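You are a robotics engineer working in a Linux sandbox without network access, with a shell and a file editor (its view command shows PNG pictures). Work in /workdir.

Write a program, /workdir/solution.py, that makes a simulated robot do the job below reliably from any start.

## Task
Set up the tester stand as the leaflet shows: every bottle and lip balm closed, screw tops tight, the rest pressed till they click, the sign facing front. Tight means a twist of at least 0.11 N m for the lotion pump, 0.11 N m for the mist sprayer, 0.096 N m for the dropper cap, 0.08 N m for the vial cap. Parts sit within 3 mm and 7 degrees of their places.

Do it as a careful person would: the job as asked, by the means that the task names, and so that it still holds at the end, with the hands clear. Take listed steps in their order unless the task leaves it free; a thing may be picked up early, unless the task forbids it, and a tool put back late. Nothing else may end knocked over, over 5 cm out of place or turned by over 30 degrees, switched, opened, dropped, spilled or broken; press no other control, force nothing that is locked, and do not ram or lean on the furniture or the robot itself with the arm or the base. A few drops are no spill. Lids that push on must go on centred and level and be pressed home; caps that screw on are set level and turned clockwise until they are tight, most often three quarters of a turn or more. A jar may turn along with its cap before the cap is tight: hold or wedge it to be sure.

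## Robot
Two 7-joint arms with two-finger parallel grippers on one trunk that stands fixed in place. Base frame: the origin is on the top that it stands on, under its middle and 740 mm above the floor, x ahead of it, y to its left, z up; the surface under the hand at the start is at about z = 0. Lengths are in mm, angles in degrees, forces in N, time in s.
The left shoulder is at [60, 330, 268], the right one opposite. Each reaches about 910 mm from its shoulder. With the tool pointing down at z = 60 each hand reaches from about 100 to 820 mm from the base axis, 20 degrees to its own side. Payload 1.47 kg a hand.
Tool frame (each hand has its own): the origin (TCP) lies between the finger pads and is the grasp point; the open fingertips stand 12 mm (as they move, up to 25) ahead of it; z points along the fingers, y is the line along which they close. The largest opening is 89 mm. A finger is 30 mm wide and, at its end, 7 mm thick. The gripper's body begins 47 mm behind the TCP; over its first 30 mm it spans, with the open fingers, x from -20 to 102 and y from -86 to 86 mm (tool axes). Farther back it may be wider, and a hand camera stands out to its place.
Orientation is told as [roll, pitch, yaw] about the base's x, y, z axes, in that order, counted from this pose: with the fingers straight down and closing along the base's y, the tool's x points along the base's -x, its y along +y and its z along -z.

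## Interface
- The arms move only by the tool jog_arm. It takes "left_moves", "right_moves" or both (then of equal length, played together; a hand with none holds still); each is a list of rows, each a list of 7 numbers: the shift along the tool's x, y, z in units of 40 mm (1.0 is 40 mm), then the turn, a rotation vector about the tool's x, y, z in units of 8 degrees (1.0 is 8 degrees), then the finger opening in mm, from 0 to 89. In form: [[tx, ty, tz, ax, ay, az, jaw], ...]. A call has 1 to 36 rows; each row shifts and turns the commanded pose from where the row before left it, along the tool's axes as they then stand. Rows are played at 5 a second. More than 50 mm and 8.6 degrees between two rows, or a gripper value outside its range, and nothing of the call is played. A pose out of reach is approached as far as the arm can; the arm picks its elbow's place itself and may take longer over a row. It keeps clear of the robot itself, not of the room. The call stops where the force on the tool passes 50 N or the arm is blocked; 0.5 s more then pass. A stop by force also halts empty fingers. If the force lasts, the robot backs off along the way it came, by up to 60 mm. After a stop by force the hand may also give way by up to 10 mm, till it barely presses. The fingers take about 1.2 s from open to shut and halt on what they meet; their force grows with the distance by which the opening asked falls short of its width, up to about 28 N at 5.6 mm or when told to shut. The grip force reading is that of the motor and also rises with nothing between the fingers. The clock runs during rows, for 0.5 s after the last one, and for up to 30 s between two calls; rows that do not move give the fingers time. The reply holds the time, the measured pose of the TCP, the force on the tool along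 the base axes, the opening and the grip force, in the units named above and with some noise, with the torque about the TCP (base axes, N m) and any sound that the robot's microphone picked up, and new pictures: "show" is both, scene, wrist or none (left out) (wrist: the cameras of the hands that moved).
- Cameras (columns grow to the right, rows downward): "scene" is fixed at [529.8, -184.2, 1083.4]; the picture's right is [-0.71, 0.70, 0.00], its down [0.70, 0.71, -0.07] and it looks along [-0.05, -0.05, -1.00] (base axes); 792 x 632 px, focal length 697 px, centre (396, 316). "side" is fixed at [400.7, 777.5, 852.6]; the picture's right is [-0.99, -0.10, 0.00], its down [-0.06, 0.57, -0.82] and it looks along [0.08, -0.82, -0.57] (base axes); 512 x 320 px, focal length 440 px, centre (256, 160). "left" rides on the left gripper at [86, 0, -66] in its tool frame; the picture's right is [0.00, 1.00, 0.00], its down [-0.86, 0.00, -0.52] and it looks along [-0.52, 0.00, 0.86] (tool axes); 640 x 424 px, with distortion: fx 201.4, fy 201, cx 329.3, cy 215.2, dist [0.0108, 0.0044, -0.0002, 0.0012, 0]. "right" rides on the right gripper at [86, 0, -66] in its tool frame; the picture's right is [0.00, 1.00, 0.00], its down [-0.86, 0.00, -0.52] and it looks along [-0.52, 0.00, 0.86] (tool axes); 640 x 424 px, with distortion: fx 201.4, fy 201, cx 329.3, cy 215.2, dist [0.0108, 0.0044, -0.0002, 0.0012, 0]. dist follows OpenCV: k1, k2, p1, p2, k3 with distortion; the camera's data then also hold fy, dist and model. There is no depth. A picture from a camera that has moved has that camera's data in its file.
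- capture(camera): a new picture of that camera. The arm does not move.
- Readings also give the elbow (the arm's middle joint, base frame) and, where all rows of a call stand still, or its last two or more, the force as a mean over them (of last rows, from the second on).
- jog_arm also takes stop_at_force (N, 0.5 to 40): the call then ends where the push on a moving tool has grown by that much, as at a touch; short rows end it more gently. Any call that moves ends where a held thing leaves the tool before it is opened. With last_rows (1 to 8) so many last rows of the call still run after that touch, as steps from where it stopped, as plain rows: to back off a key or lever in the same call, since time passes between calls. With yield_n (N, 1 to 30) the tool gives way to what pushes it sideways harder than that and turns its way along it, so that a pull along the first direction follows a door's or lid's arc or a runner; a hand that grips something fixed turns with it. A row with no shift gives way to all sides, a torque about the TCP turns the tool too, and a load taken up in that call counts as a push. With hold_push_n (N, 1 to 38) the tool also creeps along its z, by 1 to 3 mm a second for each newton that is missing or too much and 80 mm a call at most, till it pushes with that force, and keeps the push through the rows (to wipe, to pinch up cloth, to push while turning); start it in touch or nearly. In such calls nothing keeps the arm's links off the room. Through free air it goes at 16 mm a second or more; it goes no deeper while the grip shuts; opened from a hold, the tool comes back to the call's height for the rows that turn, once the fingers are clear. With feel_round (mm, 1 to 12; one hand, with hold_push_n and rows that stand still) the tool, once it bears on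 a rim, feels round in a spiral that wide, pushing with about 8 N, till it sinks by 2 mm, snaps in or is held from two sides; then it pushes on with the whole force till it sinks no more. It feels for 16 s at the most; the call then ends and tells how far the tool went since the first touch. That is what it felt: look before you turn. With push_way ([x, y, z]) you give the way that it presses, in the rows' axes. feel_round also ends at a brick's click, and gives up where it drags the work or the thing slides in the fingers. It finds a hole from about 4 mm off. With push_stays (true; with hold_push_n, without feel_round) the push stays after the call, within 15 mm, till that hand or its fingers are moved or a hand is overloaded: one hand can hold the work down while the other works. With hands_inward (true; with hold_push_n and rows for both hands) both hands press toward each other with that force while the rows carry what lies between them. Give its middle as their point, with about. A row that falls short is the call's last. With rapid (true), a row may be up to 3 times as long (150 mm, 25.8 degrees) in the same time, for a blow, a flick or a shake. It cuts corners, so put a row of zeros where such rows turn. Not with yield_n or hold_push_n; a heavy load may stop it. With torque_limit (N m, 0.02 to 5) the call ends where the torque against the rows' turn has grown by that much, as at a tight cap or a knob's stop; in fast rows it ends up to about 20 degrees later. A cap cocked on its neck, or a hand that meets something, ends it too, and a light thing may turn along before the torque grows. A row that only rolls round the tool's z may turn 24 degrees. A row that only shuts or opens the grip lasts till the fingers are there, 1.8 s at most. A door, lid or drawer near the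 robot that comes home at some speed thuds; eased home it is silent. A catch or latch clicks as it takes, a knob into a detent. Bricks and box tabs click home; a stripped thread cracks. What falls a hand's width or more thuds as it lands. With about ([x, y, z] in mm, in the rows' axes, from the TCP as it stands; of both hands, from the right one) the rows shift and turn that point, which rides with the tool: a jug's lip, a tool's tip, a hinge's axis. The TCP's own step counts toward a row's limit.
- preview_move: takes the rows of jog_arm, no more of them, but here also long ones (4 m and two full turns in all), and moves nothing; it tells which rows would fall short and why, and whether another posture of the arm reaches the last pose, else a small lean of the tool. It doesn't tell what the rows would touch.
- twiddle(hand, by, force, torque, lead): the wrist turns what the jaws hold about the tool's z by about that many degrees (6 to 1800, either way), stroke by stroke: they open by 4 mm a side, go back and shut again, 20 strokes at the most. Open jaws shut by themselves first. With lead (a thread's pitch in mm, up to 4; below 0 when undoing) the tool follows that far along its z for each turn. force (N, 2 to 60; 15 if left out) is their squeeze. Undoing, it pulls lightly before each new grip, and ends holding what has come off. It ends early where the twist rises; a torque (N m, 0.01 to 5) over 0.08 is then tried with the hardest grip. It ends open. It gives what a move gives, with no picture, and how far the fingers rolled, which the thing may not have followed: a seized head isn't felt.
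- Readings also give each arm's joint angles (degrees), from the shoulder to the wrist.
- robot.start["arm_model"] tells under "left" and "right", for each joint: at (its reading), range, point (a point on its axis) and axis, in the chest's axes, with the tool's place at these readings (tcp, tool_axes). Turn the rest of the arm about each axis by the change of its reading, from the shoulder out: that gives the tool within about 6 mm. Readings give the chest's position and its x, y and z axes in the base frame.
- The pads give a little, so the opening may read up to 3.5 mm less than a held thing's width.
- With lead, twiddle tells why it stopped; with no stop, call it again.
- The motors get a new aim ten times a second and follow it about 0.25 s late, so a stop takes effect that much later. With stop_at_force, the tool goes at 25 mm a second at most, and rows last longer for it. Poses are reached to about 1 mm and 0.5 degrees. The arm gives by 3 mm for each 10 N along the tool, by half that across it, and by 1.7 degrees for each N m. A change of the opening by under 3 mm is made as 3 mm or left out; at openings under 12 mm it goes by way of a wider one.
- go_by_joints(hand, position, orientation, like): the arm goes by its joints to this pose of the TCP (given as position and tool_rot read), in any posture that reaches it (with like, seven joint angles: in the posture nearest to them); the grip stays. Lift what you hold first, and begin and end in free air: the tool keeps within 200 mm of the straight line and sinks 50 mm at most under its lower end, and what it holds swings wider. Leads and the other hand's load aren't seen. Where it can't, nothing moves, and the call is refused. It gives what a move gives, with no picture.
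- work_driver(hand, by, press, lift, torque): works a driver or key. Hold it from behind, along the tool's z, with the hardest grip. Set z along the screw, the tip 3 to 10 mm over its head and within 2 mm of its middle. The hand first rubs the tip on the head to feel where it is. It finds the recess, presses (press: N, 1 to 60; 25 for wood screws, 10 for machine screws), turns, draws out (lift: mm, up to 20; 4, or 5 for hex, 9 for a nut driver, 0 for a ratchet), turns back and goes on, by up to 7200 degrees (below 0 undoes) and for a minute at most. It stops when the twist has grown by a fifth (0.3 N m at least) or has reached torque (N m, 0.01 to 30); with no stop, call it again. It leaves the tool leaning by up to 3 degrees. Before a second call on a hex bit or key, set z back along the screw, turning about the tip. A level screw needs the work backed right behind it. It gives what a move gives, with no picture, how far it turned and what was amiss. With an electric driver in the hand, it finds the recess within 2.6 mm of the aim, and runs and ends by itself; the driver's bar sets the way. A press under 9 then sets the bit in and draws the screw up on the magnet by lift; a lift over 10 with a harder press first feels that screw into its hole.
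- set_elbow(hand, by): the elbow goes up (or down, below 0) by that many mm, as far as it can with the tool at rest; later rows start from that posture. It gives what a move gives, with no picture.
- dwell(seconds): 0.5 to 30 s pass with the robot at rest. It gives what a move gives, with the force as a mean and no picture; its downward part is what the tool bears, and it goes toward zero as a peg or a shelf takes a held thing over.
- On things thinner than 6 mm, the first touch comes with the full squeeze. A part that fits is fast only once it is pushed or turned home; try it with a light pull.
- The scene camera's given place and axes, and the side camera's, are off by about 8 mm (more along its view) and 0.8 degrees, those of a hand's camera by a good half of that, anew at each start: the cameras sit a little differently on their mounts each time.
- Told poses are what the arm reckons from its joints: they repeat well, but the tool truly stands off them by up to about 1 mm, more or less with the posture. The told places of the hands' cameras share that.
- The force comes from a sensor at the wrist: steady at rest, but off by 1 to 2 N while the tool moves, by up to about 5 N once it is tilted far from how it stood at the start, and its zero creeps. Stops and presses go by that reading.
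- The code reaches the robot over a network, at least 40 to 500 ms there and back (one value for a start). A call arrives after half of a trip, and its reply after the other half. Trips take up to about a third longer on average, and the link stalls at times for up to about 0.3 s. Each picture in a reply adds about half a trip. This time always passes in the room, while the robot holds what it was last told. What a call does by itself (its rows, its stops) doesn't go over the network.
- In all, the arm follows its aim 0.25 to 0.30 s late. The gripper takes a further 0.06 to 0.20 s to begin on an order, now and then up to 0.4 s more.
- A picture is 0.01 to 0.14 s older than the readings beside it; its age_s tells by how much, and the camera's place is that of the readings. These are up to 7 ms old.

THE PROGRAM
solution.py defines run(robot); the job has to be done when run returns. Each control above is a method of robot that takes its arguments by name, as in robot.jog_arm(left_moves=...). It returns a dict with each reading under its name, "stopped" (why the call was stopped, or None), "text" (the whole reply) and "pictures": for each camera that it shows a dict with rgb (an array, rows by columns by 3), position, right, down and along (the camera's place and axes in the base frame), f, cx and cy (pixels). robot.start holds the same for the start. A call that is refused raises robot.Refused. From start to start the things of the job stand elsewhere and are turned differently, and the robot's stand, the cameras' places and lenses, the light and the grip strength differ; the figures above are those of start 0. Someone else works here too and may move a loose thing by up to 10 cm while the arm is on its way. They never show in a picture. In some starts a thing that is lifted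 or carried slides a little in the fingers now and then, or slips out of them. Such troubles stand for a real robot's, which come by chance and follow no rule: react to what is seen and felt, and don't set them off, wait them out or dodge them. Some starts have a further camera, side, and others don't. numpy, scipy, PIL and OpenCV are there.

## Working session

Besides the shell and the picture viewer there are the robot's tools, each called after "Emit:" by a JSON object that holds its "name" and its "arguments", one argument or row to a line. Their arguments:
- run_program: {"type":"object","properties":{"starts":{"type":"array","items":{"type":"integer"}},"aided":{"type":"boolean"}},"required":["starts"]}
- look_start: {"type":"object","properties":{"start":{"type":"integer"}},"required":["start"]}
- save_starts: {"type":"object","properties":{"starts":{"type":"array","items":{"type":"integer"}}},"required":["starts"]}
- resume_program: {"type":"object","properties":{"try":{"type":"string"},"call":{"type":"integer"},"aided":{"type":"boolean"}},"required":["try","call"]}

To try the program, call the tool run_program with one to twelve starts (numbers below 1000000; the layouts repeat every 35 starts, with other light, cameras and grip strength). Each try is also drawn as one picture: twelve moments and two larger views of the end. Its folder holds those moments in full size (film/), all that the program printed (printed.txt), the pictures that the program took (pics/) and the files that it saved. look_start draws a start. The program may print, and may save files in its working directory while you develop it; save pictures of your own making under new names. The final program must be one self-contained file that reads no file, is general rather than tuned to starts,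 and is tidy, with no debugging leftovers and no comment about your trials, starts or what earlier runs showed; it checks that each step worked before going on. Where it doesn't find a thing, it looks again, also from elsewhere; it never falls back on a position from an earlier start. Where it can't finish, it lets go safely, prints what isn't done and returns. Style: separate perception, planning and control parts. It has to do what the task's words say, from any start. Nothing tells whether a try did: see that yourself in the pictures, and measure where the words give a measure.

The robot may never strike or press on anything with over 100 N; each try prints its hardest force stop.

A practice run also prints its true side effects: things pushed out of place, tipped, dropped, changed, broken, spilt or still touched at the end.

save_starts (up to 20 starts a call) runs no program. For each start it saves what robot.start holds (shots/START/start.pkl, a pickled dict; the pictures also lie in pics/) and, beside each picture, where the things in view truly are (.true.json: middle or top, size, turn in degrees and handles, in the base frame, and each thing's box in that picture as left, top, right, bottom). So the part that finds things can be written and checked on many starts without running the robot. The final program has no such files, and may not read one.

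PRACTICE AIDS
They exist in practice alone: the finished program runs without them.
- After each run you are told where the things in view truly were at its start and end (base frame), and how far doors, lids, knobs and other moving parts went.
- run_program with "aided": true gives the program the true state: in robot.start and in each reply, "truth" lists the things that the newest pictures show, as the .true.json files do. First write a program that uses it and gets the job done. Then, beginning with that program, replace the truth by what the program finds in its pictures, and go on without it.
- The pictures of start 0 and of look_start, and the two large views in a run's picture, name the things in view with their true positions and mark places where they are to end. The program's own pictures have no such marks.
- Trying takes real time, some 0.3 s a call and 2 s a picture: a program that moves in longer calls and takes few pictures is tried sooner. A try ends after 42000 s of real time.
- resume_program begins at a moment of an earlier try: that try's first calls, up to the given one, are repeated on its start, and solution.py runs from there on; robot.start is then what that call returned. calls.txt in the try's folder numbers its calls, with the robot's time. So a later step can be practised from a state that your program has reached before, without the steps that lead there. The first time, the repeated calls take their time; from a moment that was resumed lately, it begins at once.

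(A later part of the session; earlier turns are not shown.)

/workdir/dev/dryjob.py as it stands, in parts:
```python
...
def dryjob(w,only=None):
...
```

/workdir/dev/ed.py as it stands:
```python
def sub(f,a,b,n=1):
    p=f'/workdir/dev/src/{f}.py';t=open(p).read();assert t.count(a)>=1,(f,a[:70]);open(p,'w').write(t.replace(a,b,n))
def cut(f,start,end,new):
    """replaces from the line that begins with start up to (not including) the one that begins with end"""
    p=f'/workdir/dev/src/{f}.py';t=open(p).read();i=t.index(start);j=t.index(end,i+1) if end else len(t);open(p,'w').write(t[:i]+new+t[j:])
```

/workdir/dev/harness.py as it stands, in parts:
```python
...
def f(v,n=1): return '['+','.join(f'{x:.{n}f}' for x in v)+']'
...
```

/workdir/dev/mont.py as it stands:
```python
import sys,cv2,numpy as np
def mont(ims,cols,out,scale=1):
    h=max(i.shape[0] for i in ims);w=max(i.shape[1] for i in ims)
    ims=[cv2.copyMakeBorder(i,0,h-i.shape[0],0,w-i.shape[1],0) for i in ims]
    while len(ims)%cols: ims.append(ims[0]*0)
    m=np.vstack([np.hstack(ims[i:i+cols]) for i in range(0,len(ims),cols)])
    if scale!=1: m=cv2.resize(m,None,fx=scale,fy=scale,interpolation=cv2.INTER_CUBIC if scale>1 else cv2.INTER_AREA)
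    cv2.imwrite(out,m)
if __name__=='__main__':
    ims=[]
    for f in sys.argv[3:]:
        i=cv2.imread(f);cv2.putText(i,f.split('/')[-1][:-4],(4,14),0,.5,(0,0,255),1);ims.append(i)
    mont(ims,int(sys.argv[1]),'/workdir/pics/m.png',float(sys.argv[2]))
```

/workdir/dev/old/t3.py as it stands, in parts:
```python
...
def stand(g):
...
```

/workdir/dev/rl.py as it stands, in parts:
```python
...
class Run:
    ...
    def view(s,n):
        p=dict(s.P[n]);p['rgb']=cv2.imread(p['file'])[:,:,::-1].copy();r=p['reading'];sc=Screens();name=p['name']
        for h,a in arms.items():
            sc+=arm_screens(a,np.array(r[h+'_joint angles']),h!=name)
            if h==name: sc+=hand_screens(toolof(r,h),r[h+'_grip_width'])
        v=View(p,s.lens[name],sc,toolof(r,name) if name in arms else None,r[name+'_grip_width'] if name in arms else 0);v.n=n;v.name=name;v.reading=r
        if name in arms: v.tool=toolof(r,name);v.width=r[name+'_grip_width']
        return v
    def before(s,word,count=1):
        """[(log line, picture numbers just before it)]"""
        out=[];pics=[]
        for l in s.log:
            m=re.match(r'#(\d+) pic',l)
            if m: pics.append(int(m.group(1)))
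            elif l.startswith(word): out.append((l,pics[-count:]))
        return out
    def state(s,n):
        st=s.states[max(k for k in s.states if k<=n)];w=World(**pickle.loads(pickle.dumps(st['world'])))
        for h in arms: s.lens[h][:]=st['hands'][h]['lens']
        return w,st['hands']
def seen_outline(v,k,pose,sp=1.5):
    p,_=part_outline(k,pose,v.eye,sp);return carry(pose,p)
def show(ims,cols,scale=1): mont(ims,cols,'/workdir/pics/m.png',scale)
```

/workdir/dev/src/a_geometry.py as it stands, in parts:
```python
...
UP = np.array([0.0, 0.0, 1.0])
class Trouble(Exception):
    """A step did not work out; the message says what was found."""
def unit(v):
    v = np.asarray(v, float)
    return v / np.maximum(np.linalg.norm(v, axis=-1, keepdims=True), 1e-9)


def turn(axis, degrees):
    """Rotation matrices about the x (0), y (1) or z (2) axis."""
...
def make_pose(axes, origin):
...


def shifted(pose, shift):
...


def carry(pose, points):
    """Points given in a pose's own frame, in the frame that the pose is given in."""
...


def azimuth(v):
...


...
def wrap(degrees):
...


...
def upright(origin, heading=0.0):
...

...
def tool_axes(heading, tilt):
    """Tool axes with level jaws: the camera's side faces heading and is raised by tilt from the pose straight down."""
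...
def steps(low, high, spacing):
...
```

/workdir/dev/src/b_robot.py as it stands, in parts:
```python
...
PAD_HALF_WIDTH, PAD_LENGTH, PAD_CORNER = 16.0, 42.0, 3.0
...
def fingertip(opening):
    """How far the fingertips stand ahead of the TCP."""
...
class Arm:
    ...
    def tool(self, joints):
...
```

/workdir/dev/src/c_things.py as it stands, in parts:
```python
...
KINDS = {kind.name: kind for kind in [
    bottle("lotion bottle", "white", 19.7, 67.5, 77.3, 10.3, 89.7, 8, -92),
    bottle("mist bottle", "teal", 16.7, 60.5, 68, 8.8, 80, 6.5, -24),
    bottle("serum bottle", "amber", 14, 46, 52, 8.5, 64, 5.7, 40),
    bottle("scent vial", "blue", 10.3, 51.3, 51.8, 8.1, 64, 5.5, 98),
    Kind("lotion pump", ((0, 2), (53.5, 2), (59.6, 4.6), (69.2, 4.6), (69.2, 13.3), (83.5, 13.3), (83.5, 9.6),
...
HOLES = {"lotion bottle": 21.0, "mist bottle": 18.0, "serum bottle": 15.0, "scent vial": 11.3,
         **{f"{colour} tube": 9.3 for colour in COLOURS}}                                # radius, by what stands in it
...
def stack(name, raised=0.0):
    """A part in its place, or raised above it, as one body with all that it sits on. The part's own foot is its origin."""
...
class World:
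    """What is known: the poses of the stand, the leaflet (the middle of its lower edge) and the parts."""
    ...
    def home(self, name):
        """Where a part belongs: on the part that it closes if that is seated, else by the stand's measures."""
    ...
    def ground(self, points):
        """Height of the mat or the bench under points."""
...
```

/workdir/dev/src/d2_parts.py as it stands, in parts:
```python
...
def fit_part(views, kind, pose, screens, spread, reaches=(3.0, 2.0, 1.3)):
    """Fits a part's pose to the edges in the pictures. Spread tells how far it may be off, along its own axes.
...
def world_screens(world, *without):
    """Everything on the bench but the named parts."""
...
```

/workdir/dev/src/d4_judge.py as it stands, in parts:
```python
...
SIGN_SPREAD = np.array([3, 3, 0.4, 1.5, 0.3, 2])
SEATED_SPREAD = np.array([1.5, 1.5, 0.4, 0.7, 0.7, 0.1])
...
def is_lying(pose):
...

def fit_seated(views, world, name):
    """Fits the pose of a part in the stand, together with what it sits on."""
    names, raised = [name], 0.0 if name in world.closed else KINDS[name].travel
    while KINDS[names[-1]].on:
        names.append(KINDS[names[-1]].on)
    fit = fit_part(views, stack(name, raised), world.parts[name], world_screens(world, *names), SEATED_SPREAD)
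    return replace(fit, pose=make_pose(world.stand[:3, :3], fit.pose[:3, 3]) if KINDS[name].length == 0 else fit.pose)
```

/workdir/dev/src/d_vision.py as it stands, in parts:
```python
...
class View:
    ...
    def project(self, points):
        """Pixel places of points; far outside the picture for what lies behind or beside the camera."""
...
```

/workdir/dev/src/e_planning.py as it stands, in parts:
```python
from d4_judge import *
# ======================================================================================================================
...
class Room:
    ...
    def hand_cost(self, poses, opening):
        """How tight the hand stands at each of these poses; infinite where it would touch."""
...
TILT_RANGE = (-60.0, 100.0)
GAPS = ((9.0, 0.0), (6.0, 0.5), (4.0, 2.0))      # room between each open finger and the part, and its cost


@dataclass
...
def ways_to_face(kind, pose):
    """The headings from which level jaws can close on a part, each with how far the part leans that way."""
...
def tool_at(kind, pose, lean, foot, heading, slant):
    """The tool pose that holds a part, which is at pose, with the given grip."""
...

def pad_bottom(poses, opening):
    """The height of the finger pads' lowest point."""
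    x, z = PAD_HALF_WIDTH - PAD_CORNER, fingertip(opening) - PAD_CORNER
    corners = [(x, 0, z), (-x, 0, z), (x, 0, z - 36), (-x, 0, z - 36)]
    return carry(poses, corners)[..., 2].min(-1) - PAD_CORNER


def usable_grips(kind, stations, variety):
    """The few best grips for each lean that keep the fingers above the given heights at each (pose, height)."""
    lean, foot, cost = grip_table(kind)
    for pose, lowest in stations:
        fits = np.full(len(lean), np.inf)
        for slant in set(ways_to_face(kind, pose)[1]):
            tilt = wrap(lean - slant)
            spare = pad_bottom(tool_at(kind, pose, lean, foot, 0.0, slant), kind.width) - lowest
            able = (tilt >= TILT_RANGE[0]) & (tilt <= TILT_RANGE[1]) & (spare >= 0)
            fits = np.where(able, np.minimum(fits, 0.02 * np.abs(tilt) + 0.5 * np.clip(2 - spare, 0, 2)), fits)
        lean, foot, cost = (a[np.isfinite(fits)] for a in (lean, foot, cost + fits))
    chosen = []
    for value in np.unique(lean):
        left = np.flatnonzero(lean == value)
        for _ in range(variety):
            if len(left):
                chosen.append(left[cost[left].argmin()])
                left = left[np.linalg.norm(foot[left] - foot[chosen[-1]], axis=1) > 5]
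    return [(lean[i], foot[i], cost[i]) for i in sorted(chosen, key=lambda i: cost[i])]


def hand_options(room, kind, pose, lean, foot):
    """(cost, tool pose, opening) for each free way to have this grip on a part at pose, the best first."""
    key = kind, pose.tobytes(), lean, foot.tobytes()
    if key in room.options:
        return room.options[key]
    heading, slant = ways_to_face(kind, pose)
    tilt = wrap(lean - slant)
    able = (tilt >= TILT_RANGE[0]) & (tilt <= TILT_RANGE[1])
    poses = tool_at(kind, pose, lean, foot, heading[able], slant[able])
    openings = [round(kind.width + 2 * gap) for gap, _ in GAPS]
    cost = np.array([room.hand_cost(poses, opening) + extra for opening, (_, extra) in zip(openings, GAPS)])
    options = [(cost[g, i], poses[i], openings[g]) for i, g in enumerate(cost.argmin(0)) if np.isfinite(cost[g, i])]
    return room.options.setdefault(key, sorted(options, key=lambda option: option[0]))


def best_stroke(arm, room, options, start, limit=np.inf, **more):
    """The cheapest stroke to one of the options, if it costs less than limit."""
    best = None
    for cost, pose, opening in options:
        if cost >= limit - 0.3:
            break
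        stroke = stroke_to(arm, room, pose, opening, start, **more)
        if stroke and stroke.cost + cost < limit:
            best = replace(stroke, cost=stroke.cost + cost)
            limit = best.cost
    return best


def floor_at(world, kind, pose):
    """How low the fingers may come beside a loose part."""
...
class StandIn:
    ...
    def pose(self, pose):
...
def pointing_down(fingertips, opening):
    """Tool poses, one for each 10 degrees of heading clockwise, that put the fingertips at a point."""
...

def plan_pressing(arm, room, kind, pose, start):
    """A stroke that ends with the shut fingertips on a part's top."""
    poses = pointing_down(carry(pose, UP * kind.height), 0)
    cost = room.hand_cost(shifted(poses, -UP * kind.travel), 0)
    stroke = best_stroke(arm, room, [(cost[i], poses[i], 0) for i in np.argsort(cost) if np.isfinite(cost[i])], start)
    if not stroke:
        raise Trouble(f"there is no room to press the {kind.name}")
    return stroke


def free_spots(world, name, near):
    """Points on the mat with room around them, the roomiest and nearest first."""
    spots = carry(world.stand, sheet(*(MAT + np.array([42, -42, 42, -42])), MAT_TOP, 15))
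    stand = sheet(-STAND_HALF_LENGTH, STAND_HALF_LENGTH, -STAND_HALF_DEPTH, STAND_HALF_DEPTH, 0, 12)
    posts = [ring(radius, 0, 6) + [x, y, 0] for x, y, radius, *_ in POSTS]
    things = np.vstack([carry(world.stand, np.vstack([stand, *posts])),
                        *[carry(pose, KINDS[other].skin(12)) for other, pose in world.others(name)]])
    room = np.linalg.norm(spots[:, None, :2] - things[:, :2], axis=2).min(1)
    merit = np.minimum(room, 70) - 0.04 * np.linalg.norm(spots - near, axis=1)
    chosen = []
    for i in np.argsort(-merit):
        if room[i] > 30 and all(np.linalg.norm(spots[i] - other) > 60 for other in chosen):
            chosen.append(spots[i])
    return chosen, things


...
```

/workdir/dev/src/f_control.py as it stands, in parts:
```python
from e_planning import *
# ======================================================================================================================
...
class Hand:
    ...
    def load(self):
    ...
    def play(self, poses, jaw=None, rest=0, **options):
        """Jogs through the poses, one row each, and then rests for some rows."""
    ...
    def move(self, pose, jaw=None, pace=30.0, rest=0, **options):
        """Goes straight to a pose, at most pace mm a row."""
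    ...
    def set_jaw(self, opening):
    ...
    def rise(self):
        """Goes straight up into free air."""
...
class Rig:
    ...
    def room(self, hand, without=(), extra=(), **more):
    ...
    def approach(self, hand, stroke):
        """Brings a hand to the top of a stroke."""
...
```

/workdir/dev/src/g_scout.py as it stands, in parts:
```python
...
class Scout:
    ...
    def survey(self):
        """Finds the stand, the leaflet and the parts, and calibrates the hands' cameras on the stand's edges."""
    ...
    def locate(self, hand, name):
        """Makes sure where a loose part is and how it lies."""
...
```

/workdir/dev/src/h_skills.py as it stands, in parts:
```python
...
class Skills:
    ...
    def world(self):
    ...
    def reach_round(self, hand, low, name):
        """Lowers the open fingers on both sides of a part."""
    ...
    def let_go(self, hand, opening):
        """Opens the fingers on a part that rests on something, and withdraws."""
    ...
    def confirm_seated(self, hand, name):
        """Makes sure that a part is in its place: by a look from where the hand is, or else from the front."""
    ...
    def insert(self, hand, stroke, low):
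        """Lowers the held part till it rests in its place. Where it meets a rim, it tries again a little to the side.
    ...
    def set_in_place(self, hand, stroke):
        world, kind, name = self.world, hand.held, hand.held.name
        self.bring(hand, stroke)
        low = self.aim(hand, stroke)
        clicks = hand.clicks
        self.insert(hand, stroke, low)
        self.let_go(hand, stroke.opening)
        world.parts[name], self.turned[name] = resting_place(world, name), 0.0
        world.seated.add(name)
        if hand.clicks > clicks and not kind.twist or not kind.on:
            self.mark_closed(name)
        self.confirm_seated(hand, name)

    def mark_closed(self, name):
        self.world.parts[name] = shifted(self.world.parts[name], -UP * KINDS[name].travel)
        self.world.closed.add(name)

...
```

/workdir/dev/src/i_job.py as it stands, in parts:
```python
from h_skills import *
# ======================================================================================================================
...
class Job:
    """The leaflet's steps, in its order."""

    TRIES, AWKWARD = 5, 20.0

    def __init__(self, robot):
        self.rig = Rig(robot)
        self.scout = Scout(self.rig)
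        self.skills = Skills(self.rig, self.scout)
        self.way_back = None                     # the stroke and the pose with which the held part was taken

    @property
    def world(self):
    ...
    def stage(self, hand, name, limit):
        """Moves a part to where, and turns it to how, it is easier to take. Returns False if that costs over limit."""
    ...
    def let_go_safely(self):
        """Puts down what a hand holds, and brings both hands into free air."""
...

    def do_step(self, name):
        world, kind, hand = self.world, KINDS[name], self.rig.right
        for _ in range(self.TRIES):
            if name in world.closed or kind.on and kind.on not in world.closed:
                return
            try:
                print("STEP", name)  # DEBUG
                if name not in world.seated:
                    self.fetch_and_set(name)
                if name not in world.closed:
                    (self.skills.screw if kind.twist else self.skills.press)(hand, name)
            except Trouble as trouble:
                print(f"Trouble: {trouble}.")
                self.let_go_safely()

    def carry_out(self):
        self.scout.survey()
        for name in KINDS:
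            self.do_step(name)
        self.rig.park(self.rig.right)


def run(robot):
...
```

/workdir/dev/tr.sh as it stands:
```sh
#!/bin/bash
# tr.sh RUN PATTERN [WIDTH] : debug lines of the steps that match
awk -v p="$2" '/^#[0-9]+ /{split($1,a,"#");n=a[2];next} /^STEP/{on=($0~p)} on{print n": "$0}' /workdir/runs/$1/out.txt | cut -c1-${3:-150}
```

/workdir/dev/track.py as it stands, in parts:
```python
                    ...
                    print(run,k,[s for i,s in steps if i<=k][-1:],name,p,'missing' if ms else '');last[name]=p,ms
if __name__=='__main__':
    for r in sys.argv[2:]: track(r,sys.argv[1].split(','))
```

```bash
cd /workdir/dev; python - <<'E'
from ed import *
sub('e_planning','''# room between each open finger and the part, and its cost
''','''# room between each open finger and the part, and its cost
CANTS = (0.0, 12.0, -12.0, 24.0, -24.0)          # by how much the jaws may be out of level, about a lying part's axis
''')
cut('e_planning','def pad_bottom(','def usable_grips','''def pad_bottom(poses, opening):
    """The height of the finger pads' lowest point."""
    x, y, z = PAD_HALF_WIDTH - PAD_CORNER, opening / 2 + 6, fingertip(opening) - PAD_CORNER
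    corners = [(i * x, j * y, z - back) for i in (-1, 1) for j in (-1, 1) for back in (0, 36)]
    return carry(poses, corners)[..., 2].min(-1) - PAD_CORNER


''')
cut('e_planning','def hand_options(','def best_stroke','''def hand_options(room, kind, pose, lean, foot):
    """(cost, tool pose, opening) for each free way to have this grip on a part at pose, the best first."""
    key = kind, pose.tobytes(), lean, foot.tobytes()
    if key in room.options:
        return room.options[key]
    heading, slant = ways_to_face(kind, pose)
    tilt = wrap(lean - slant)
    able = (tilt >= TILT_RANGE[0]) & (tilt <= TILT_RANGE[1])
    level, options = tool_at(kind, pose, lean, foot, heading[able], slant[able]), []
    openings = [round(kind.width + 2 * gap) for gap, _ in GAPS]
    for cant in CANTS if is_lying(pose) else CANTS[:1]:
        poses = pose @ upright(np.zeros(3), cant) @ np.linalg.inv(pose) @ level
        cost = np.array([room.hand_cost(poses, opening) + extra for opening, (_, extra) in zip(openings, GAPS)])
        if cant:
            lowest = [np.minimum(pad_bottom(poses, opening), pad_bottom(poses, kind.width)) for opening in openings]
            cost += np.where(np.array(lowest) > floor_at(room.world, kind, pose), 0.2 * abs(cant), np.inf)
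        options += [(cost[g, i], poses[i], openings[g]) for i, g in enumerate(cost.argmin(0)) if cost[g, i] < np.inf]
        if not cant and len(options) == len(level) and all(option[0] < 3 for option in options):
            break
    return room.options.setdefault(key, sorted(options, key=lambda option: option[0]))


''')
E
cat > thard.py <<'E'
from dryjob import *
import io,contextlib
for f,name in(('hard0_b','dropper cap'),('hard10_b','dropper cap'),('hard0_loti','lotion pump'),('hard0_drop','dropper cap'),('hard3_roll','roller insert'),('hard5_drop','dropper cap')):
    w=World(**pickle.load(open(f'worlds/{f}.pkl','rb')));t=time.process_time();buf=io.StringIO();w.missing=set()
    with contextlib.redirect_stdout(buf): job=dryjob(w,[name])
    print(f,f'{time.process_time()-t:.0f}s',name in w.closed,[l[:100] for l in buf.getvalue().split('\n') if l.startswith(('Trouble','!!!','PLAN'))],flush=True)
E
python thard.py
```

```text
hard0_b 18s True ['PLAN dropper cap 22.6 right span6 [13.5 -0.  21.7] (-81, -5, 18, 9.8) (-45, -5, 24, 0.8)', 'PLAN dropper cap 5.5 right span23 [-59.  -0.  25.] (-225, -5, 41, 0.5) (-245, 85, 41, 2.1)']
hard10_b 8s False ['Trouble: no way is found to bring the dropper cap to its place.', 'Trouble: no way is found to bring the dropper cap to its place.']
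hard0_loti 4s True ['PLAN lotion pump 21.6 right span27 [-53.    0.   57.2] (-65, -29, 35, 9.0) (0, -30, 45, 0.5)', 'PLAN lotion pump 5.5 right span27 [-83.1   0.   33.7] (0, -10, 45, 0.6) (-225, 80, 45, 2.0)']
hard0_drop 12s True ['PLAN dropper cap 14.2 right span6 [-16.3  -0.   17.3] (-258, 10, 24, 4.6) (-225, 10, 24, 0.3)', 'PLAN dropper cap 8.4 right span23 [-59.2   0.   17.4] (-225, 0, 35, 1.7) (-245, 90, 41, 3.9)']
hard3_roll 48s True ['PLAN roller insert 22.7 right span21 [12.  10.5 20.5] (-3, -10, 39, 11.2) (0, -10, 39, 1.4)', 'PLAN roller insert 7.5 right span15 [-23.2   0.   20.5] (-270, 0, 33, 0.8) (-225, 90, 33, 1.8)']
hard5_drop 17s True ['PLAN dropper cap 25.4 right span23 [-38.9  -0.   11.5] (-29, 10, 31, 13.3) (-225, 10, 41, 1.6)', 'PLAN dropper cap 5.6 right span23 [-59.   0.  25.] (-225, -5, 41, 0.5) (-245, 85, 41, 2.2)']
```

```bash
cd /workdir/dev; python - <<'E'
from ed import *
cut('d4_judge','def fit_seated(',None,'''def fit_seated(views, world, name):
    """Fits the pose of a part in the stand, together with what it sits on. The sign may lean in its slot."""
    kind, names = KINDS[name], [name]
    while KINDS[names[-1]].on:
        names.append(KINDS[names[-1]].on)
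    screens = world_screens(world, *names)
    if kind.length:
        poses = [world.home(name) @ make_pose(turn(0, lean), np.zeros(3)) for lean in (0, -3, 3, -6, 6, -10, 10)]
        return max((fit_part(views, kind, pose, screens, SIGN_SPREAD / 2) for pose in poses), key=lambda fit: fit.share)
    raised = 0.0 if name in world.closed else kind.travel
    fit = fit_part(views, stack(name, raised), world.parts[name], screens, SEATED_SPREAD)
    return replace(fit, pose=make_pose(world.stand[:3, :3], fit.pose[:3, 3]))
''')
E
cat > tsign.py <<'E'
from rl import *
for r in '031_start1 031_start8 032_start0 032_start3 032_start5 032_start6 032_start7 032_start9 032_start10 032_start11 032_start12'.split():
    R=Run(r);b=R.before('SEATED sign')
    if not b: continue
    n=b[-1][1][-1];w,_=R.state(n);v=R.view(n);f=fit_seated([v],w,'sign');loc=np.linalg.inv(w.home('sign'))@f.pose
    print(r,f'{f.share:.2f} n{f.count} d{f.doubt:.2f} foot',loc[:3,3],'mid',carry(loc,UP*55),'top',carry(loc,UP*110))
E
python tsign.py
```

```text
031_start1 0.90 n70 d0.38 foot [0.5 0.5 0. ] mid [ 0.5 -2.  55. ] top [  0.5  -4.5 109.9]
031_start8 1.00 n64 d0.49 foot [ 0.7 -0.4  0. ] mid [ 0.7 -0.  55. ] top [  0.7   0.4 110. ]
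032_start0 1.00 n67 d0.55 foot [-0.2  0.6  0. ] mid [-0.2  0.4 55. ] top [ -0.2   0.1 110. ]
032_start3 1.00 n61 d0.41 foot [0.  0.4 0. ] mid [ 0.   0.1 55. ] top [  0.   -0.1 110. ]
032_start5 0.58 n76 d0.36 foot [-0.2  0.6 -0.1] mid [-0.2  6.5 54.6] top [ -0.2  12.4 109.3]
032_start6 1.00 n66 d0.44 foot [-0.8  0.5  0. ] mid [-0.8  0.5 55. ] top [ -0.8   0.4 110. ]
032_start7 0.62 n74 d0.54 foot [-0.1  0.  -0. ] mid [-0.1 -2.6 54.9] top [ -0.   -5.1 109.9]
032_start9 1.00 n61 d0.65 foot [-0.5  0.3  0. ] mid [-0.5  0.5 55. ] top [ -0.5   0.6 110. ]
032_start10 0.73 n64 d1.26 foot [-0.5  0.1 -0. ] mid [-0.5  0.1 55. ] top [ -0.5   0.2 110. ]
032_start11 0.62 n78 d0.35 foot [ 0.4 -0.7 -0.1] mid [  0.4 -10.4  54. ] top [  0.4 -20.  108.2]
032_start12 1.00 n62 d0.49 foot [0.1 0.5 0. ] mid [ 0.1  0.2 55. ] top [  0.1  -0.1 110. ]
```

```bash
cd /workdir/dev; cat > tsign2.py <<'E'
from rl import *
ims=[]
for r in '031_start1 032_start3 032_start5 032_start7 032_start10 032_start11'.split():
    R=Run(r);b=R.before('SEATED sign');n=b[-1][1][-1];w,_=R.state(n);v=R.view(n);im=cv2.imread(R.P[n]['file'])[:,:,::-1].copy()
    q=v.project(seen_outline(v,KINDS['sign'],w.home('sign'),2));c=q.mean(0).astype(int);x0,y0=max(c[0]-130,0),max(c[1]-70,0);S=2.4
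    im=cv2.resize(im[y0:y0+140,x0:x0+260],None,fx=S,fy=S,interpolation=cv2.INTER_CUBIC)
    for p in q: cv2.circle(im,tuple(((p-[x0,y0]+.5)*S-.5).round().astype(int)),1,(0,255,0),-1)
    ims.append(im);print(r,carry(np.linalg.inv(w.stand),v.eye))
show(ims,3)
E
python tsign2.py
```

```text
031_start1 [-82.2  56.4 338.7]
032_start3 [-85.6  56.2 349.5]
032_start5 [-91.4  58.9 335.4]
032_start7 [-77.2  58.3 339. ]
032_start10 [-90.8  63.7 344.9]
032_start11 [-82.1  62.5 347.1]
```

View /workdir/pics/m.png

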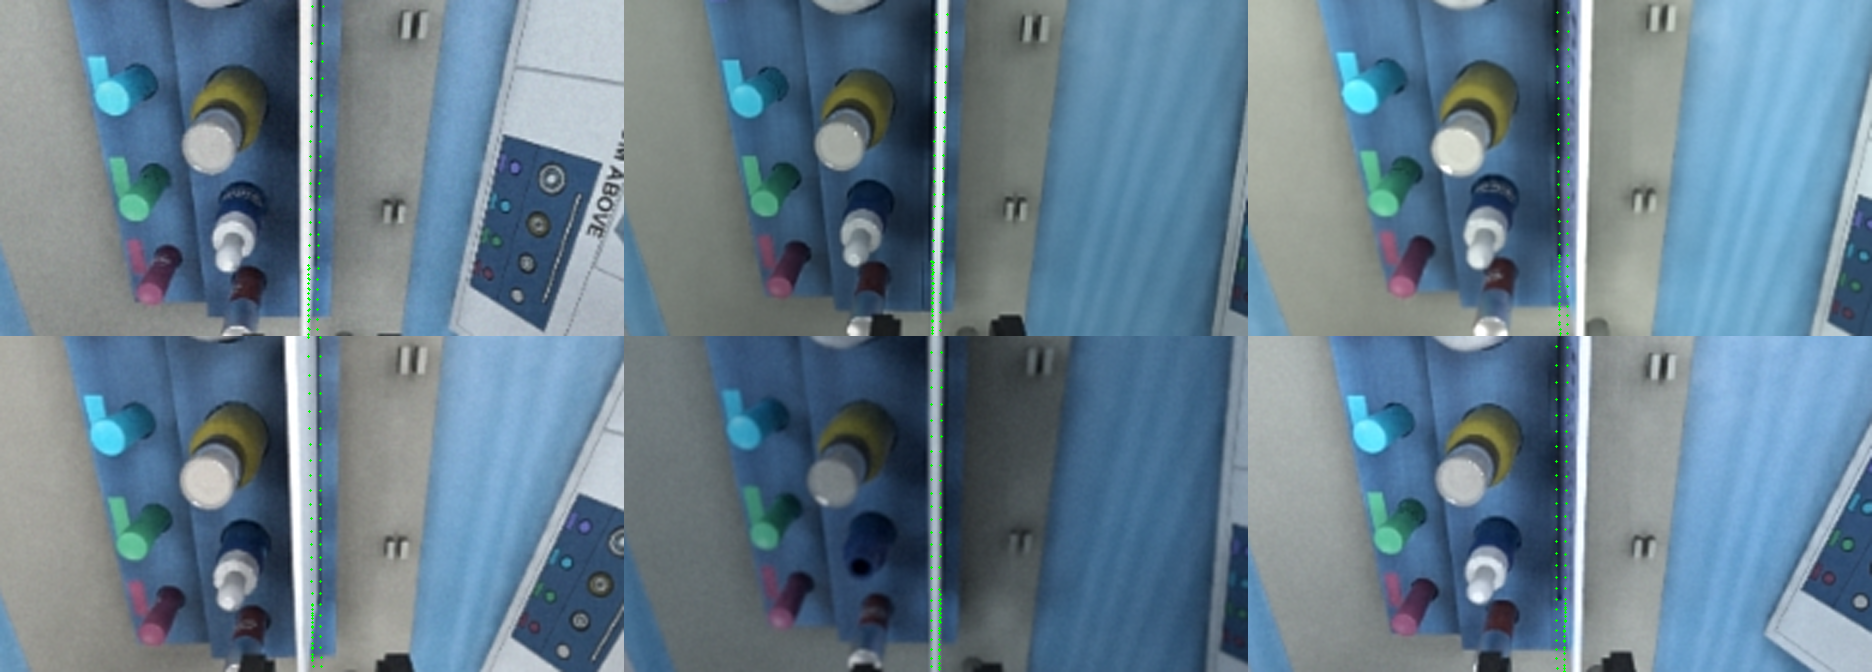

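```bash
cd /workdir/dev; python - <<'E'
from ed import *
sub('d4_judge','''for lean in (0, -3, 3, -6, 6, -10, 10)]''','''for lean in steps(-7, 7, 1.0)]''')
sub('d4_judge','''max((fit_part(views, kind, pose, screens, SIGN_SPREAD / 2) for pose in poses), key=lambda fit: fit.share)''','''max((fit_part(views, kind, pose, screens, SEATED_SPREAD, (2.0, 1.3)) for pose in poses),
                   key=lambda fit: fit.share)''')
E
python tsign.py
```

```text
031_start1 0.94 n66 d0.42 foot [ 0.7 -0.1  0. ] mid [ 0.6 -2.3 55. ] top [  0.5  -4.4 109.9]
031_start8 0.91 n68 d0.41 foot [ 0.9 -0.5  0. ] mid [ 0.8 -0.1 55. ] top [  0.8   0.3 110. ]
032_start0 1.00 n65 d0.55 foot [0.1 0.6 0. ] mid [-0.1  0.4 55. ] top [ -0.2   0.1 110. ]
032_start3 0.98 n62 d0.41 foot [0.1 0.2 0. ] mid [ 0.  0. 55.] top [  0.   -0.2 110. ]
032_start5 0.93 n74 d0.51 foot [ 0.4  0.4 -0. ] mid [ 0.4  4.4 54.8] top [  0.3   8.3 109.7]
032_start6 0.96 n68 d0.51 foot [-0.6  0.5  0. ] mid [-0.7  0.5 55. ] top [ -0.7   0.5 110. ]
032_start7 0.97 n74 d0.68 foot [-1.   0.3  0.1] mid [-1.  -4.  54.9] top [ -0.9  -8.3 109.7]
032_start9 1.00 n63 d0.42 foot [-0.7 -0.5  0. ] mid [-0.7  0.1 55. ] top [ -0.7   0.7 110. ]
032_start10 0.69 n65 d1.38 foot [-0.  -0.1 -0. ] mid [-0.  -0.1 55. ] top [ -0.   0. 110.]
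032_start11 0.90 n71 d0.40 foot [-0.2  0.3  0. ] mid [-0.2  4.3 54.9] top [ -0.2   8.4 109.7]
032_start12 1.00 n62 d0.48 foot [ 0.1 -1.7  0.1] mid [ 0.1 -0.8 55. ] top [  0.1   0.1 110. ]
```

```bash
cd /workdir/dev; python - <<'E'
from ed import *
sub('d4_judge','''def fit_seated(''','''def sign_lean(world):
    """How far the top of the seated sign is off the middle of its slot, towards the front or the back."""
    return abs(carry(np.linalg.inv(world.home("sign")) @ world.parts["sign"], UP * KINDS["sign"].height)[1])


def fit_seated(''')
cut('e_planning','def plan_pressing(','def free_spots','''def stroke_to_any(arm, room, poses, cost, opening, start, purpose):
    """The cheapest stroke to one of the poses."""
    options = [(cost[i], poses[i], opening) for i in np.argsort(cost) if np.isfinite(cost[i])]
    stroke = best_stroke(arm, room, options, start)
    if not stroke:
        raise Trouble(f"there is no room to {purpose}")
    return stroke


def plan_pressing(arm, room, kind, pose, start):
    """A stroke that ends with the shut fingertips on a part's top."""
    poses = pointing_down(carry(pose, UP * kind.height), 0)
    cost = room.hand_cost(shifted(poses, -UP * kind.travel), 0)
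    return stroke_to_any(arm, room, poses, cost, 0, start, f"press the {kind.name}")


def plan_straightening(arm, room, start):
    """A stroke that puts the fingers round the top of the leaning sign, evenly on both sides of its slot."""
    home, opening = room.world.home("sign"), round(2 * sign_lean(room.world) + 15)
    across, heading = (a.ravel() for a in np.meshgrid(steps(-60, 60, 15), azimuth(home[:3, 0]) + np.array([0, 180])))
    poses = make_pose(tool_axes(heading, 0.0), carry(home, np.c_[across, 0 * across, 0 * across + KINDS["sign"].height]))
    cost = room.hand_cost(poses, opening) + 0.02 * np.abs(across)
    return stroke_to_any(arm, room, poses, cost, opening, start, "straighten the sign")


def room_to_roll(world, name):
    """How far a part that lies on the mat can roll, to the side where that is less, before it drops off the edge."""
    pose, middle, distances = world.parts[name], world.middle(name), steps(0, 100, 2.0)
    way = unit(np.cross(UP, pose[:3, 2])) * distances[:, None]
    off = np.minimum(world.ground(middle + way), world.ground(middle - way)) < world.ground(middle) - 1
    return distances[off].min(initial=np.inf) if is_lying(pose) else np.inf


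''')
sub('h_skills','''        self.insert(hand, stroke, low)
        self.let_go(hand, stroke.opening)
''','''        self.insert(hand, stroke, low)
        if kind.length:
            self.slide_off(hand)
        self.let_go(hand, stroke.opening)
''')
sub('h_skills','''not kind.twist or not kind.on:''','''not kind.twist or name in HOLES:''')
sub('h_skills','''    def mark_closed(''','''    def slide_off(self, hand):
        """Lets the sign rock to rest between the barely opened fingers, which then slide off it upwards."""
        hand.play([], KINDS["sign"].width + 3.3, rest=8)
        hand.move(shifted(hand.pose, UP * 32), pace=3.0)

    def straighten(self, hand, name):
        """Sets the sign upright if it leans in its slot."""
        for _ in range(3):
            print("LEAN", round(sign_lean(self.world), 1))  # DEBUG
            if sign_lean(self.world) < 3:
                return self.mark_closed(name)
            stroke = plan_straightening(hand.arm, self.rig.room(hand, [name]), hand.joints)
            self.rig.approach(hand, stroke)
            self.reach_round(hand, stroke.low, name)
            hand.set_jaw(0)
            self.slide_off(hand)
            hand.rise()
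            self.confirm_seated(hand, name)
        raise Trouble(f"the {name} leans in its slot")

    def mark_closed(''')
sub('i_job','''                    (self.skills.screw if kind.twist else self.skills.press)(hand, name)
''','''                    (skills.screw if kind.twist else skills.press if kind.on else skills.straighten)(hand, name)
''')
sub('i_job','''        world, kind, hand = self.world, KINDS[name], self.rig.right
''','''        world, kind, hand, skills = self.world, KINDS[name], self.rig.right, self.skills
''')
sub('i_job','''    def do_step(''','''    def secure(self, name):
        """Moves a part that could roll off the mat, once that is touched, to where it cannot."""
        try:
            print("STEP secure", name, room_to_roll(self.world, name))  # DEBUG
            self.scout.locate(self.rig.right, name)
            if room_to_roll(self.world, name) < self.ROLL:
                any(self.stage(hand, name, 2 * self.AWKWARD + 10) for hand in self.rig.hands[::-1])
        except Trouble as trouble:
            print(f"Trouble: {trouble}.")
            self.let_go_safely()

    def do_step(''')
sub('i_job','''        self.scout.survey()
''','''        self.scout.survey()
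        rooms = {name: room_to_roll(self.world, name) for name in self.world.parts}
        for name in sorted(rooms, key=rooms.get):
            if rooms[name] < self.ROLL:
                self.secure(name)
''')
sub('i_job','''    TRIES, AWKWARD = 5, 20.0
''','''    TRIES = 5
    AWKWARD = 20.0                               # the cost of a plan from which on it pays to move things first
    ROLL = 27.0                                  # how far a lying part may roll when the mat is shaken
''')
E
for s in 9 10 12 6 0; do echo == $s; grep -n "^Trouble\|^Putting\|^A view" ../runs/032_start$s/out.txt | cut -c1-130; done; ./tr.sh 032_start10 "roller" 140;./tr.sh 032_start10 "pink cap" 140
```

```text
== 9
555:Trouble: the fingers closed to 10 mm where the roller insert should be.
729:Trouble: the slim cover is held upside down.
== 10
426:A view is left out: the right arm finds no free way.
431:Trouble: no way is found to bring the dropper cap to its place.
439:Trouble: no way is found to bring the dropper cap to its place.
447:Trouble: no way is found to bring the dropper cap to its place.
455:Trouble: no way is found to bring the dropper cap to its place.
463:Trouble: no way is found to bring the dropper cap to its place.
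579:Trouble: the roller insert does not click.
587:Trouble: the fingertips do not find the roller insert.
1246:Trouble: the pink cap does not go into its place.
1287:Trouble: the pink cap is held upside down.
1574:Trouble: the sign is no longer where it was.
== 12
1298:Trouble: the fingers closed to 24 mm where the purple cap should be.
1361:Trouble: the fingers closed to 24 mm where the purple cap should be.
1395:Trouble: the purple cap is held upside down.
== 6
690:Trouble: the slim cover is held upside down.
802:Trouble: the vial cap is held upside down.
== 0
135:Trouble: the serum bottle slipped out of the fingers.
545:Trouble: no way is found to bring the dropper cap to its place.
558:Trouble: no way is found to bring the dropper cap to its place.
569:Trouble: no way is found to bring the dropper cap to its place.
581:Trouble: no way is found to bring the dropper cap to its place.
594:Trouble: no way is found to bring the dropper cap to its place.
752:Trouble: the slim cover is held upside down.
353: STEP roller insert
360: LOCATE roller insert set() [332.8 156.4   7.5] [-0.8  0.5 -0.1] h-60 t90
360: PLAN roller insert 20.0 right span21 [ 12.  -10.5  20.5] (-105, -30, 39, 5.8) (-135, -30, 39, 0.5)
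366: SIGHT roller insert 0.50 1.00 n2 d2.90 [ 0.5  0.1 -0. ]
368: SIGHT roller insert 1.00 0.00 n0 d1.24 [ 0.   0.2 -0. ]
392: LOCATE roller insert set() [212.7   5.8  16.3] [2.3 1.4 0.4] h-74 t72
392: PLAN roller insert 8.0 right span15 [-23.1  -0.   22.4] (-209, 8, 33, 1.0) (-235, 80, 33, 2.2)
395: SIGHT roller insert 0.46 0.43 n70 d0.74 [-0.2 -0.2  0. ]
397: SIGHT roller insert 0.44 0.48 n82 d0.66 [-0.1  0.2 -0. ]
402: HOLD 0.64 n85 d0.75 [-0.  0. -0.] 0.2
405: HOLD 0.78 n81 d0.57 [-0.1  0.1 -0. ] 0.1
409: HOLD 0.77 n168 d0.54 [-0.2 -0.   0. ] 0.0
409: WAYUP False
409: SEATED scent vial 0.74 n141 d0.40 [-0.1 -0.1  0. ] [97.7 16.5 34. ]
412: INSERT roller insert gap 3.1 foot 94.6 [0.  0.1]
413: HOLD 0.84 n85 d0.56 [ 0.  -0.1 -0. ] 0.1
416: INSERT roller insert gap 3.1 foot 94.6 [-0.3 -0.2]
419: INSERT roller insert gap 3.3 foot 94.8 [0.3 0.4]
422: INSERT roller insert gap 4.3 foot 95.7 [-0.1 -0.2]
425: INSERT roller insert gap 0.3 foot 91.9 [-0.4  0. ]
428: SEATED roller insert 0.54 n131 d0.44 [-0.2 -0.3  0. ] [97.6 16.8 91.3]
434: SEATED roller insert 0.67 n145 d0.48 [-0.1  0.4 -0. ] [98.  16.6 91.3]
444: PRESS roller insert first 1.8 last -10.5 top 101.9 0
445: Trouble: the roller insert does not click.
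445: STEP roller insert
448: SEATED roller insert 0.48 n145 d0.49 [ 0.  -0.1  0. ] [97.9 16.7 91.3]
450: Trouble: the fingertips do not find the roller insert.
451: STEP roller insert
466: LOCATE roller insert set() [180.6  58.9  16.3] [-0.4  0.3  0.7] h-15 t72
466: PLAN roller insert 19.0 right span17 [-21.6  -2.6  23.8] (-135, 0, 35, 7.3) (-210, 0, 35, 1.0)
470: SIGHT roller insert 0.78 0.79 n58 d0.65 [ 0.9 -1.   0.3]
472: SIGHT roller insert 0.67 0.60 n80 d0.66 [-0.   0.5 -0.1]
495: LOCATE roller insert set() [ 183.9 -138.6   15.6] [ 0.5 -0.9 -1.3] h-83 t90
495: PLAN roller insert 8.3 right span15 [-23.2   0.   20.5] (-218, 0, 33, 0.4) (-215, 90, 33, 3.1)
498: SIGHT roller insert 0.80 0.80 n66 d0.52 [-0.4 -0.7  0. ]
500: SIGHT roller insert 0.82 0.82 n77 d0.51 [-0.2 -0.2 -0. ]
505: HOLD 0.97 n71 d0.78 [-0.   0.2  0.1] 0.3
509: HOLD 0.86 n71 d0.45 [-0.2 -0.3 -0. ] 0.0
513: HOLD 0.90 n140 d0.44 [ 0.1 -0.1  0. ] 0.1
513: WAYUP False
513: SEATED scent vial 0.82 n161 d0.46 [ 0.3 -0.5 -0. ] [97.1 16.7 34. ]
516: INSERT roller insert gap 0.7 foot 92.2 [ 0.2 -0.1]
519: SEATED roller insert 0.78 n148 d0.46 [ 0.3 -0.4  0. ] [96.6 16.8 91.3]
524: SEATED roller insert 0.70 n141 d0.48 [-0.9  0.9  0. ] [97.9 16.8 91.3]
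531: PRESS roller insert first 0.4 last -0.7 top 111.7 1
837: STEP pink cap
844: LOCATE pink cap set() [ 372.1 -122.6    9.6] [-0.4  0.5 -0.1] h-108 t0
844: PLAN pink cap 5.4 right span17 [11.3 -0.  28.5] (-175, -5, 35, 1.3) (-105, -5, 35, 1.5)
848: SIGHT pink cap 0.60 0.58 n69 d0.51 [-0.6 -0.6 -0. ]
850: SIGHT pink cap 0.57 0.56 n77 d0.50 [-0.1 -0.1 -0. ]
855: HOLD 0.74 n62 d0.63 [0.4 0.5 0.2] 0.0
858: HOLD 0.80 n59 d0.40 [ 0.1 -0.2  0.5] 0.1
862: HOLD 0.70 n117 d0.40 [0.  0.  0.2] 0.0
862: WAYUP -0.117452025
862: SEATED pink tube 0.76 n206 d0.47 [-0.1  0.1 -0. ] [-90.4 -43.7  15.7]
865: INSERT pink cap gap 11.7 foot 75.2 [ 0.8 -0.5]
866: HOLD 0.64 n59 d0.42 [ 0.  0. -0.] 0.0
869: INSERT pink cap gap 12.0 foot 75.4 [0.7 0.3]
872: INSERT pink cap gap 11.8 foot 75.3 [-0.1 -0.2]
875: INSERT pink cap gap 11.8 foot 75.2 [1.2 0.1]
878: INSERT pink cap gap 11.7 foot 75.1 [0.5 0. ]
881: INSERT pink cap gap 11.8 foot 75.2 [ 0.5 -0.6]
884: INSERT pink cap gap 11.7 foot 75.2 [0.2 0.4]
887: INSERT pink cap gap 11.7 foot 75.2 [ 0.6 -0.3]
890: INSERT pink cap gap 11.8 foot 75.2 [0.3 0.2]
893: INSERT pink cap gap 11.7 foot 75.2 [ 0.1 -0.1]
896: INSERT pink cap gap 11.7 foot 75.1 [0.6 0.8]
899: INSERT pink cap gap 11.8 foot 75.3 [0.8 0.8]
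902: INSERT pink cap gap 11.7 foot 75.2 [0.5 0.3]
905: INSERT pink cap gap 11.9 foot 75.3 [0.3 0.9]
908: INSERT pink cap gap 11.8 foot 75.3 [0.3 0.2]
911: INSERT pink cap gap 11.6 foot 75.1 [0.6 0.3]
914: INSERT pink cap gap 11.7 foot 75.2 [ 0.4 -0.5]
917: INSERT pink cap gap 11.8 foot 75.2 [ 0.9 -0.1]
920: INSERT pink cap gap 11.7 foot 75.2 [ 0.7 -0.3]
923: INSERT pink cap gap 11.6 foot 75.1 [0.6 0.3]
926: INSERT pink cap gap 11.6 foot 75.1 [-0. -0.]
929: INSERT pink cap gap 11.7 foot 75.1 [0.9 0.1]
932: INSERT pink cap gap 11.7 foot 75.2 [ 0.6 -0.3]
935: INSERT pink cap gap 11.7 foot 75.1 [ 0.7 -0.3]
938: INSERT pink cap gap 11.7 foot 75.2 [0.2 0. ]
941: INSERT pink cap gap 11.6 foot 75.1 [ 0.2 -0.1]
944: INSERT pink cap gap 11.7 foot 75.2 [ 0.1 -0.6]
947: INSERT pink cap gap 11.6 foot 75.1 [ 0.9 -0.2]
950: INSERT pink cap gap 11.6 foot 75.1 [0.4 0.5]
950: Trouble: the pink cap does not go into its place.
953: HOLD 0.69 n61 d0.41 [ 0.  -0.1  0.1] 0.0
957: STEP pink cap
963: LOCATE pink cap set() [-170.5 -138.3   16.9] [ 0.6  0.2 -0.4] h30 t90
963: PLAN pink cap 13.8 right span17 [-18.5   0.   21.3] (-105, -5, 35, 2.2) (-235, 85, 29, 7.2)
966: SIGHT pink cap 0.69 0.68 n66 d0.55 [ 0.4 -0.7  0. ]
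968: SIGHT pink cap 0.70 0.68 n73 d0.54 [-0.4  0.   0.1]
973: HOLD 0.81 n48 d0.75 [ 0.1  0.4 -0.1] 0.3
976: HOLD 0.84 n49 d0.59 [-3.7 -0.2  0.6] 2.2
980: HOLD 0.86 n94 d0.45 [-0.1 -0.1  0. ] 0.1
980: WAYUP 0.69435066
980: Trouble: the pink cap is held upside down.
985: HOLD 0.89 n81 d0.58 [0.1 0.2 3.1] 0.2
989: STEP pink cap
995: LOCATE pink cap set() [-169.7 -142.5   16.8] [2.9 2.9 3.2] h-137 t90
995: PLAN pink cap 10.4 right span17 [-18.4   0.   23.6] (-272, -10, 35, 0.6) (-245, 80, 35, 4.1)
998: SIGHT pink cap 0.95 0.96 n67 d0.56 [-0.5  0.5  0. ]
1000: SIGHT pink cap 0.89 0.96 n75 d0.55 [-0.5  0.1 -0.1]
1005: HOLD 0.94 n52 d0.74 [-0.5  0.2 -0.8] 0.6
1008: HOLD 0.92 n52 d0.52 [-0.5 -0.4  0. ] 0.1
1012: HOLD 0.97 n101 d0.50 [-0.   0.2  0. ] 0.1
1012: WAYUP -0.16937602
1012: SEATED pink tube 0.74 n192 d0.42 [-0.7  0.  -0. ] [-89.9 -43.3  15.7]
1015: INSERT pink cap gap 0.7 foot 64.1 [-0.2 -0. ]
1018: SEATED pink cap 0.76 n82 d0.45 [-0.1 -0.2  0. ] [-89.9 -43.   63.6]
1022: SEATED pink cap 0.00 n0 d1.50 [0. 0. 0.] [-89.9 -43.   63.6]
1030: PRESS pink cap first 1.9 last 0.6 top 81.0 1
```

```bash
cd /workdir/dev; cat > crop.py <<'E'
from rl import *
def crop(R,n,name,pose=None,half=40,S=4,dots=True):
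    w,h=R.state(n);v=R.view(n);k=KINDS[name];im=v_rgb=cv2.imread(R.P[n]['file'])
    if pose is None: pose=w.parts[name] if name in w.parts else v.tool@h[v.name]['hold']
    q=v.project(seen_outline(v,k,pose,2));c=v.project(carry(pose,UP*k.middle)[None])[0].astype(int);x0,y0=np.clip(c-half,0,[640-2*half,424-2*half])
    im=cv2.resize(im[y0:y0+2*half,x0:x0+2*half],None,fx=S,fy=S,interpolation=cv2.INTER_CUBIC)
    if dots:
        for p in q: cv2.circle(im,tuple(((p-[x0,y0]+.5)*S-.5).round().astype(int)),0,(0,255,0),-1)
    cv2.putText(im,str(n),(3,14),0,0.5,(0,0,255),1);return im
def save(ims,cols):
    ims=ims+[0*ims[0]]*(-len(ims)%cols);cv2.imwrite('/workdir/pics/m.png',np.vstack([np.hstack(ims[i:i+cols]) for i in range(0,len(ims),cols)]))
if __name__=='__main__':
    import sys
    R=Run(sys.argv[1]);a,b=int(sys.argv[3]),int(sys.argv[4]);half=int(sys.argv[5]) if len(sys.argv)>5 else 40
    save([crop(R,n,sys.argv[2],half=half,S=150/half*0.9) for n in R.ns if a<=n<=b],6)
E
python crop.py 032_start10 "roller insert" 354 434 28
```

```text
(no output)
```

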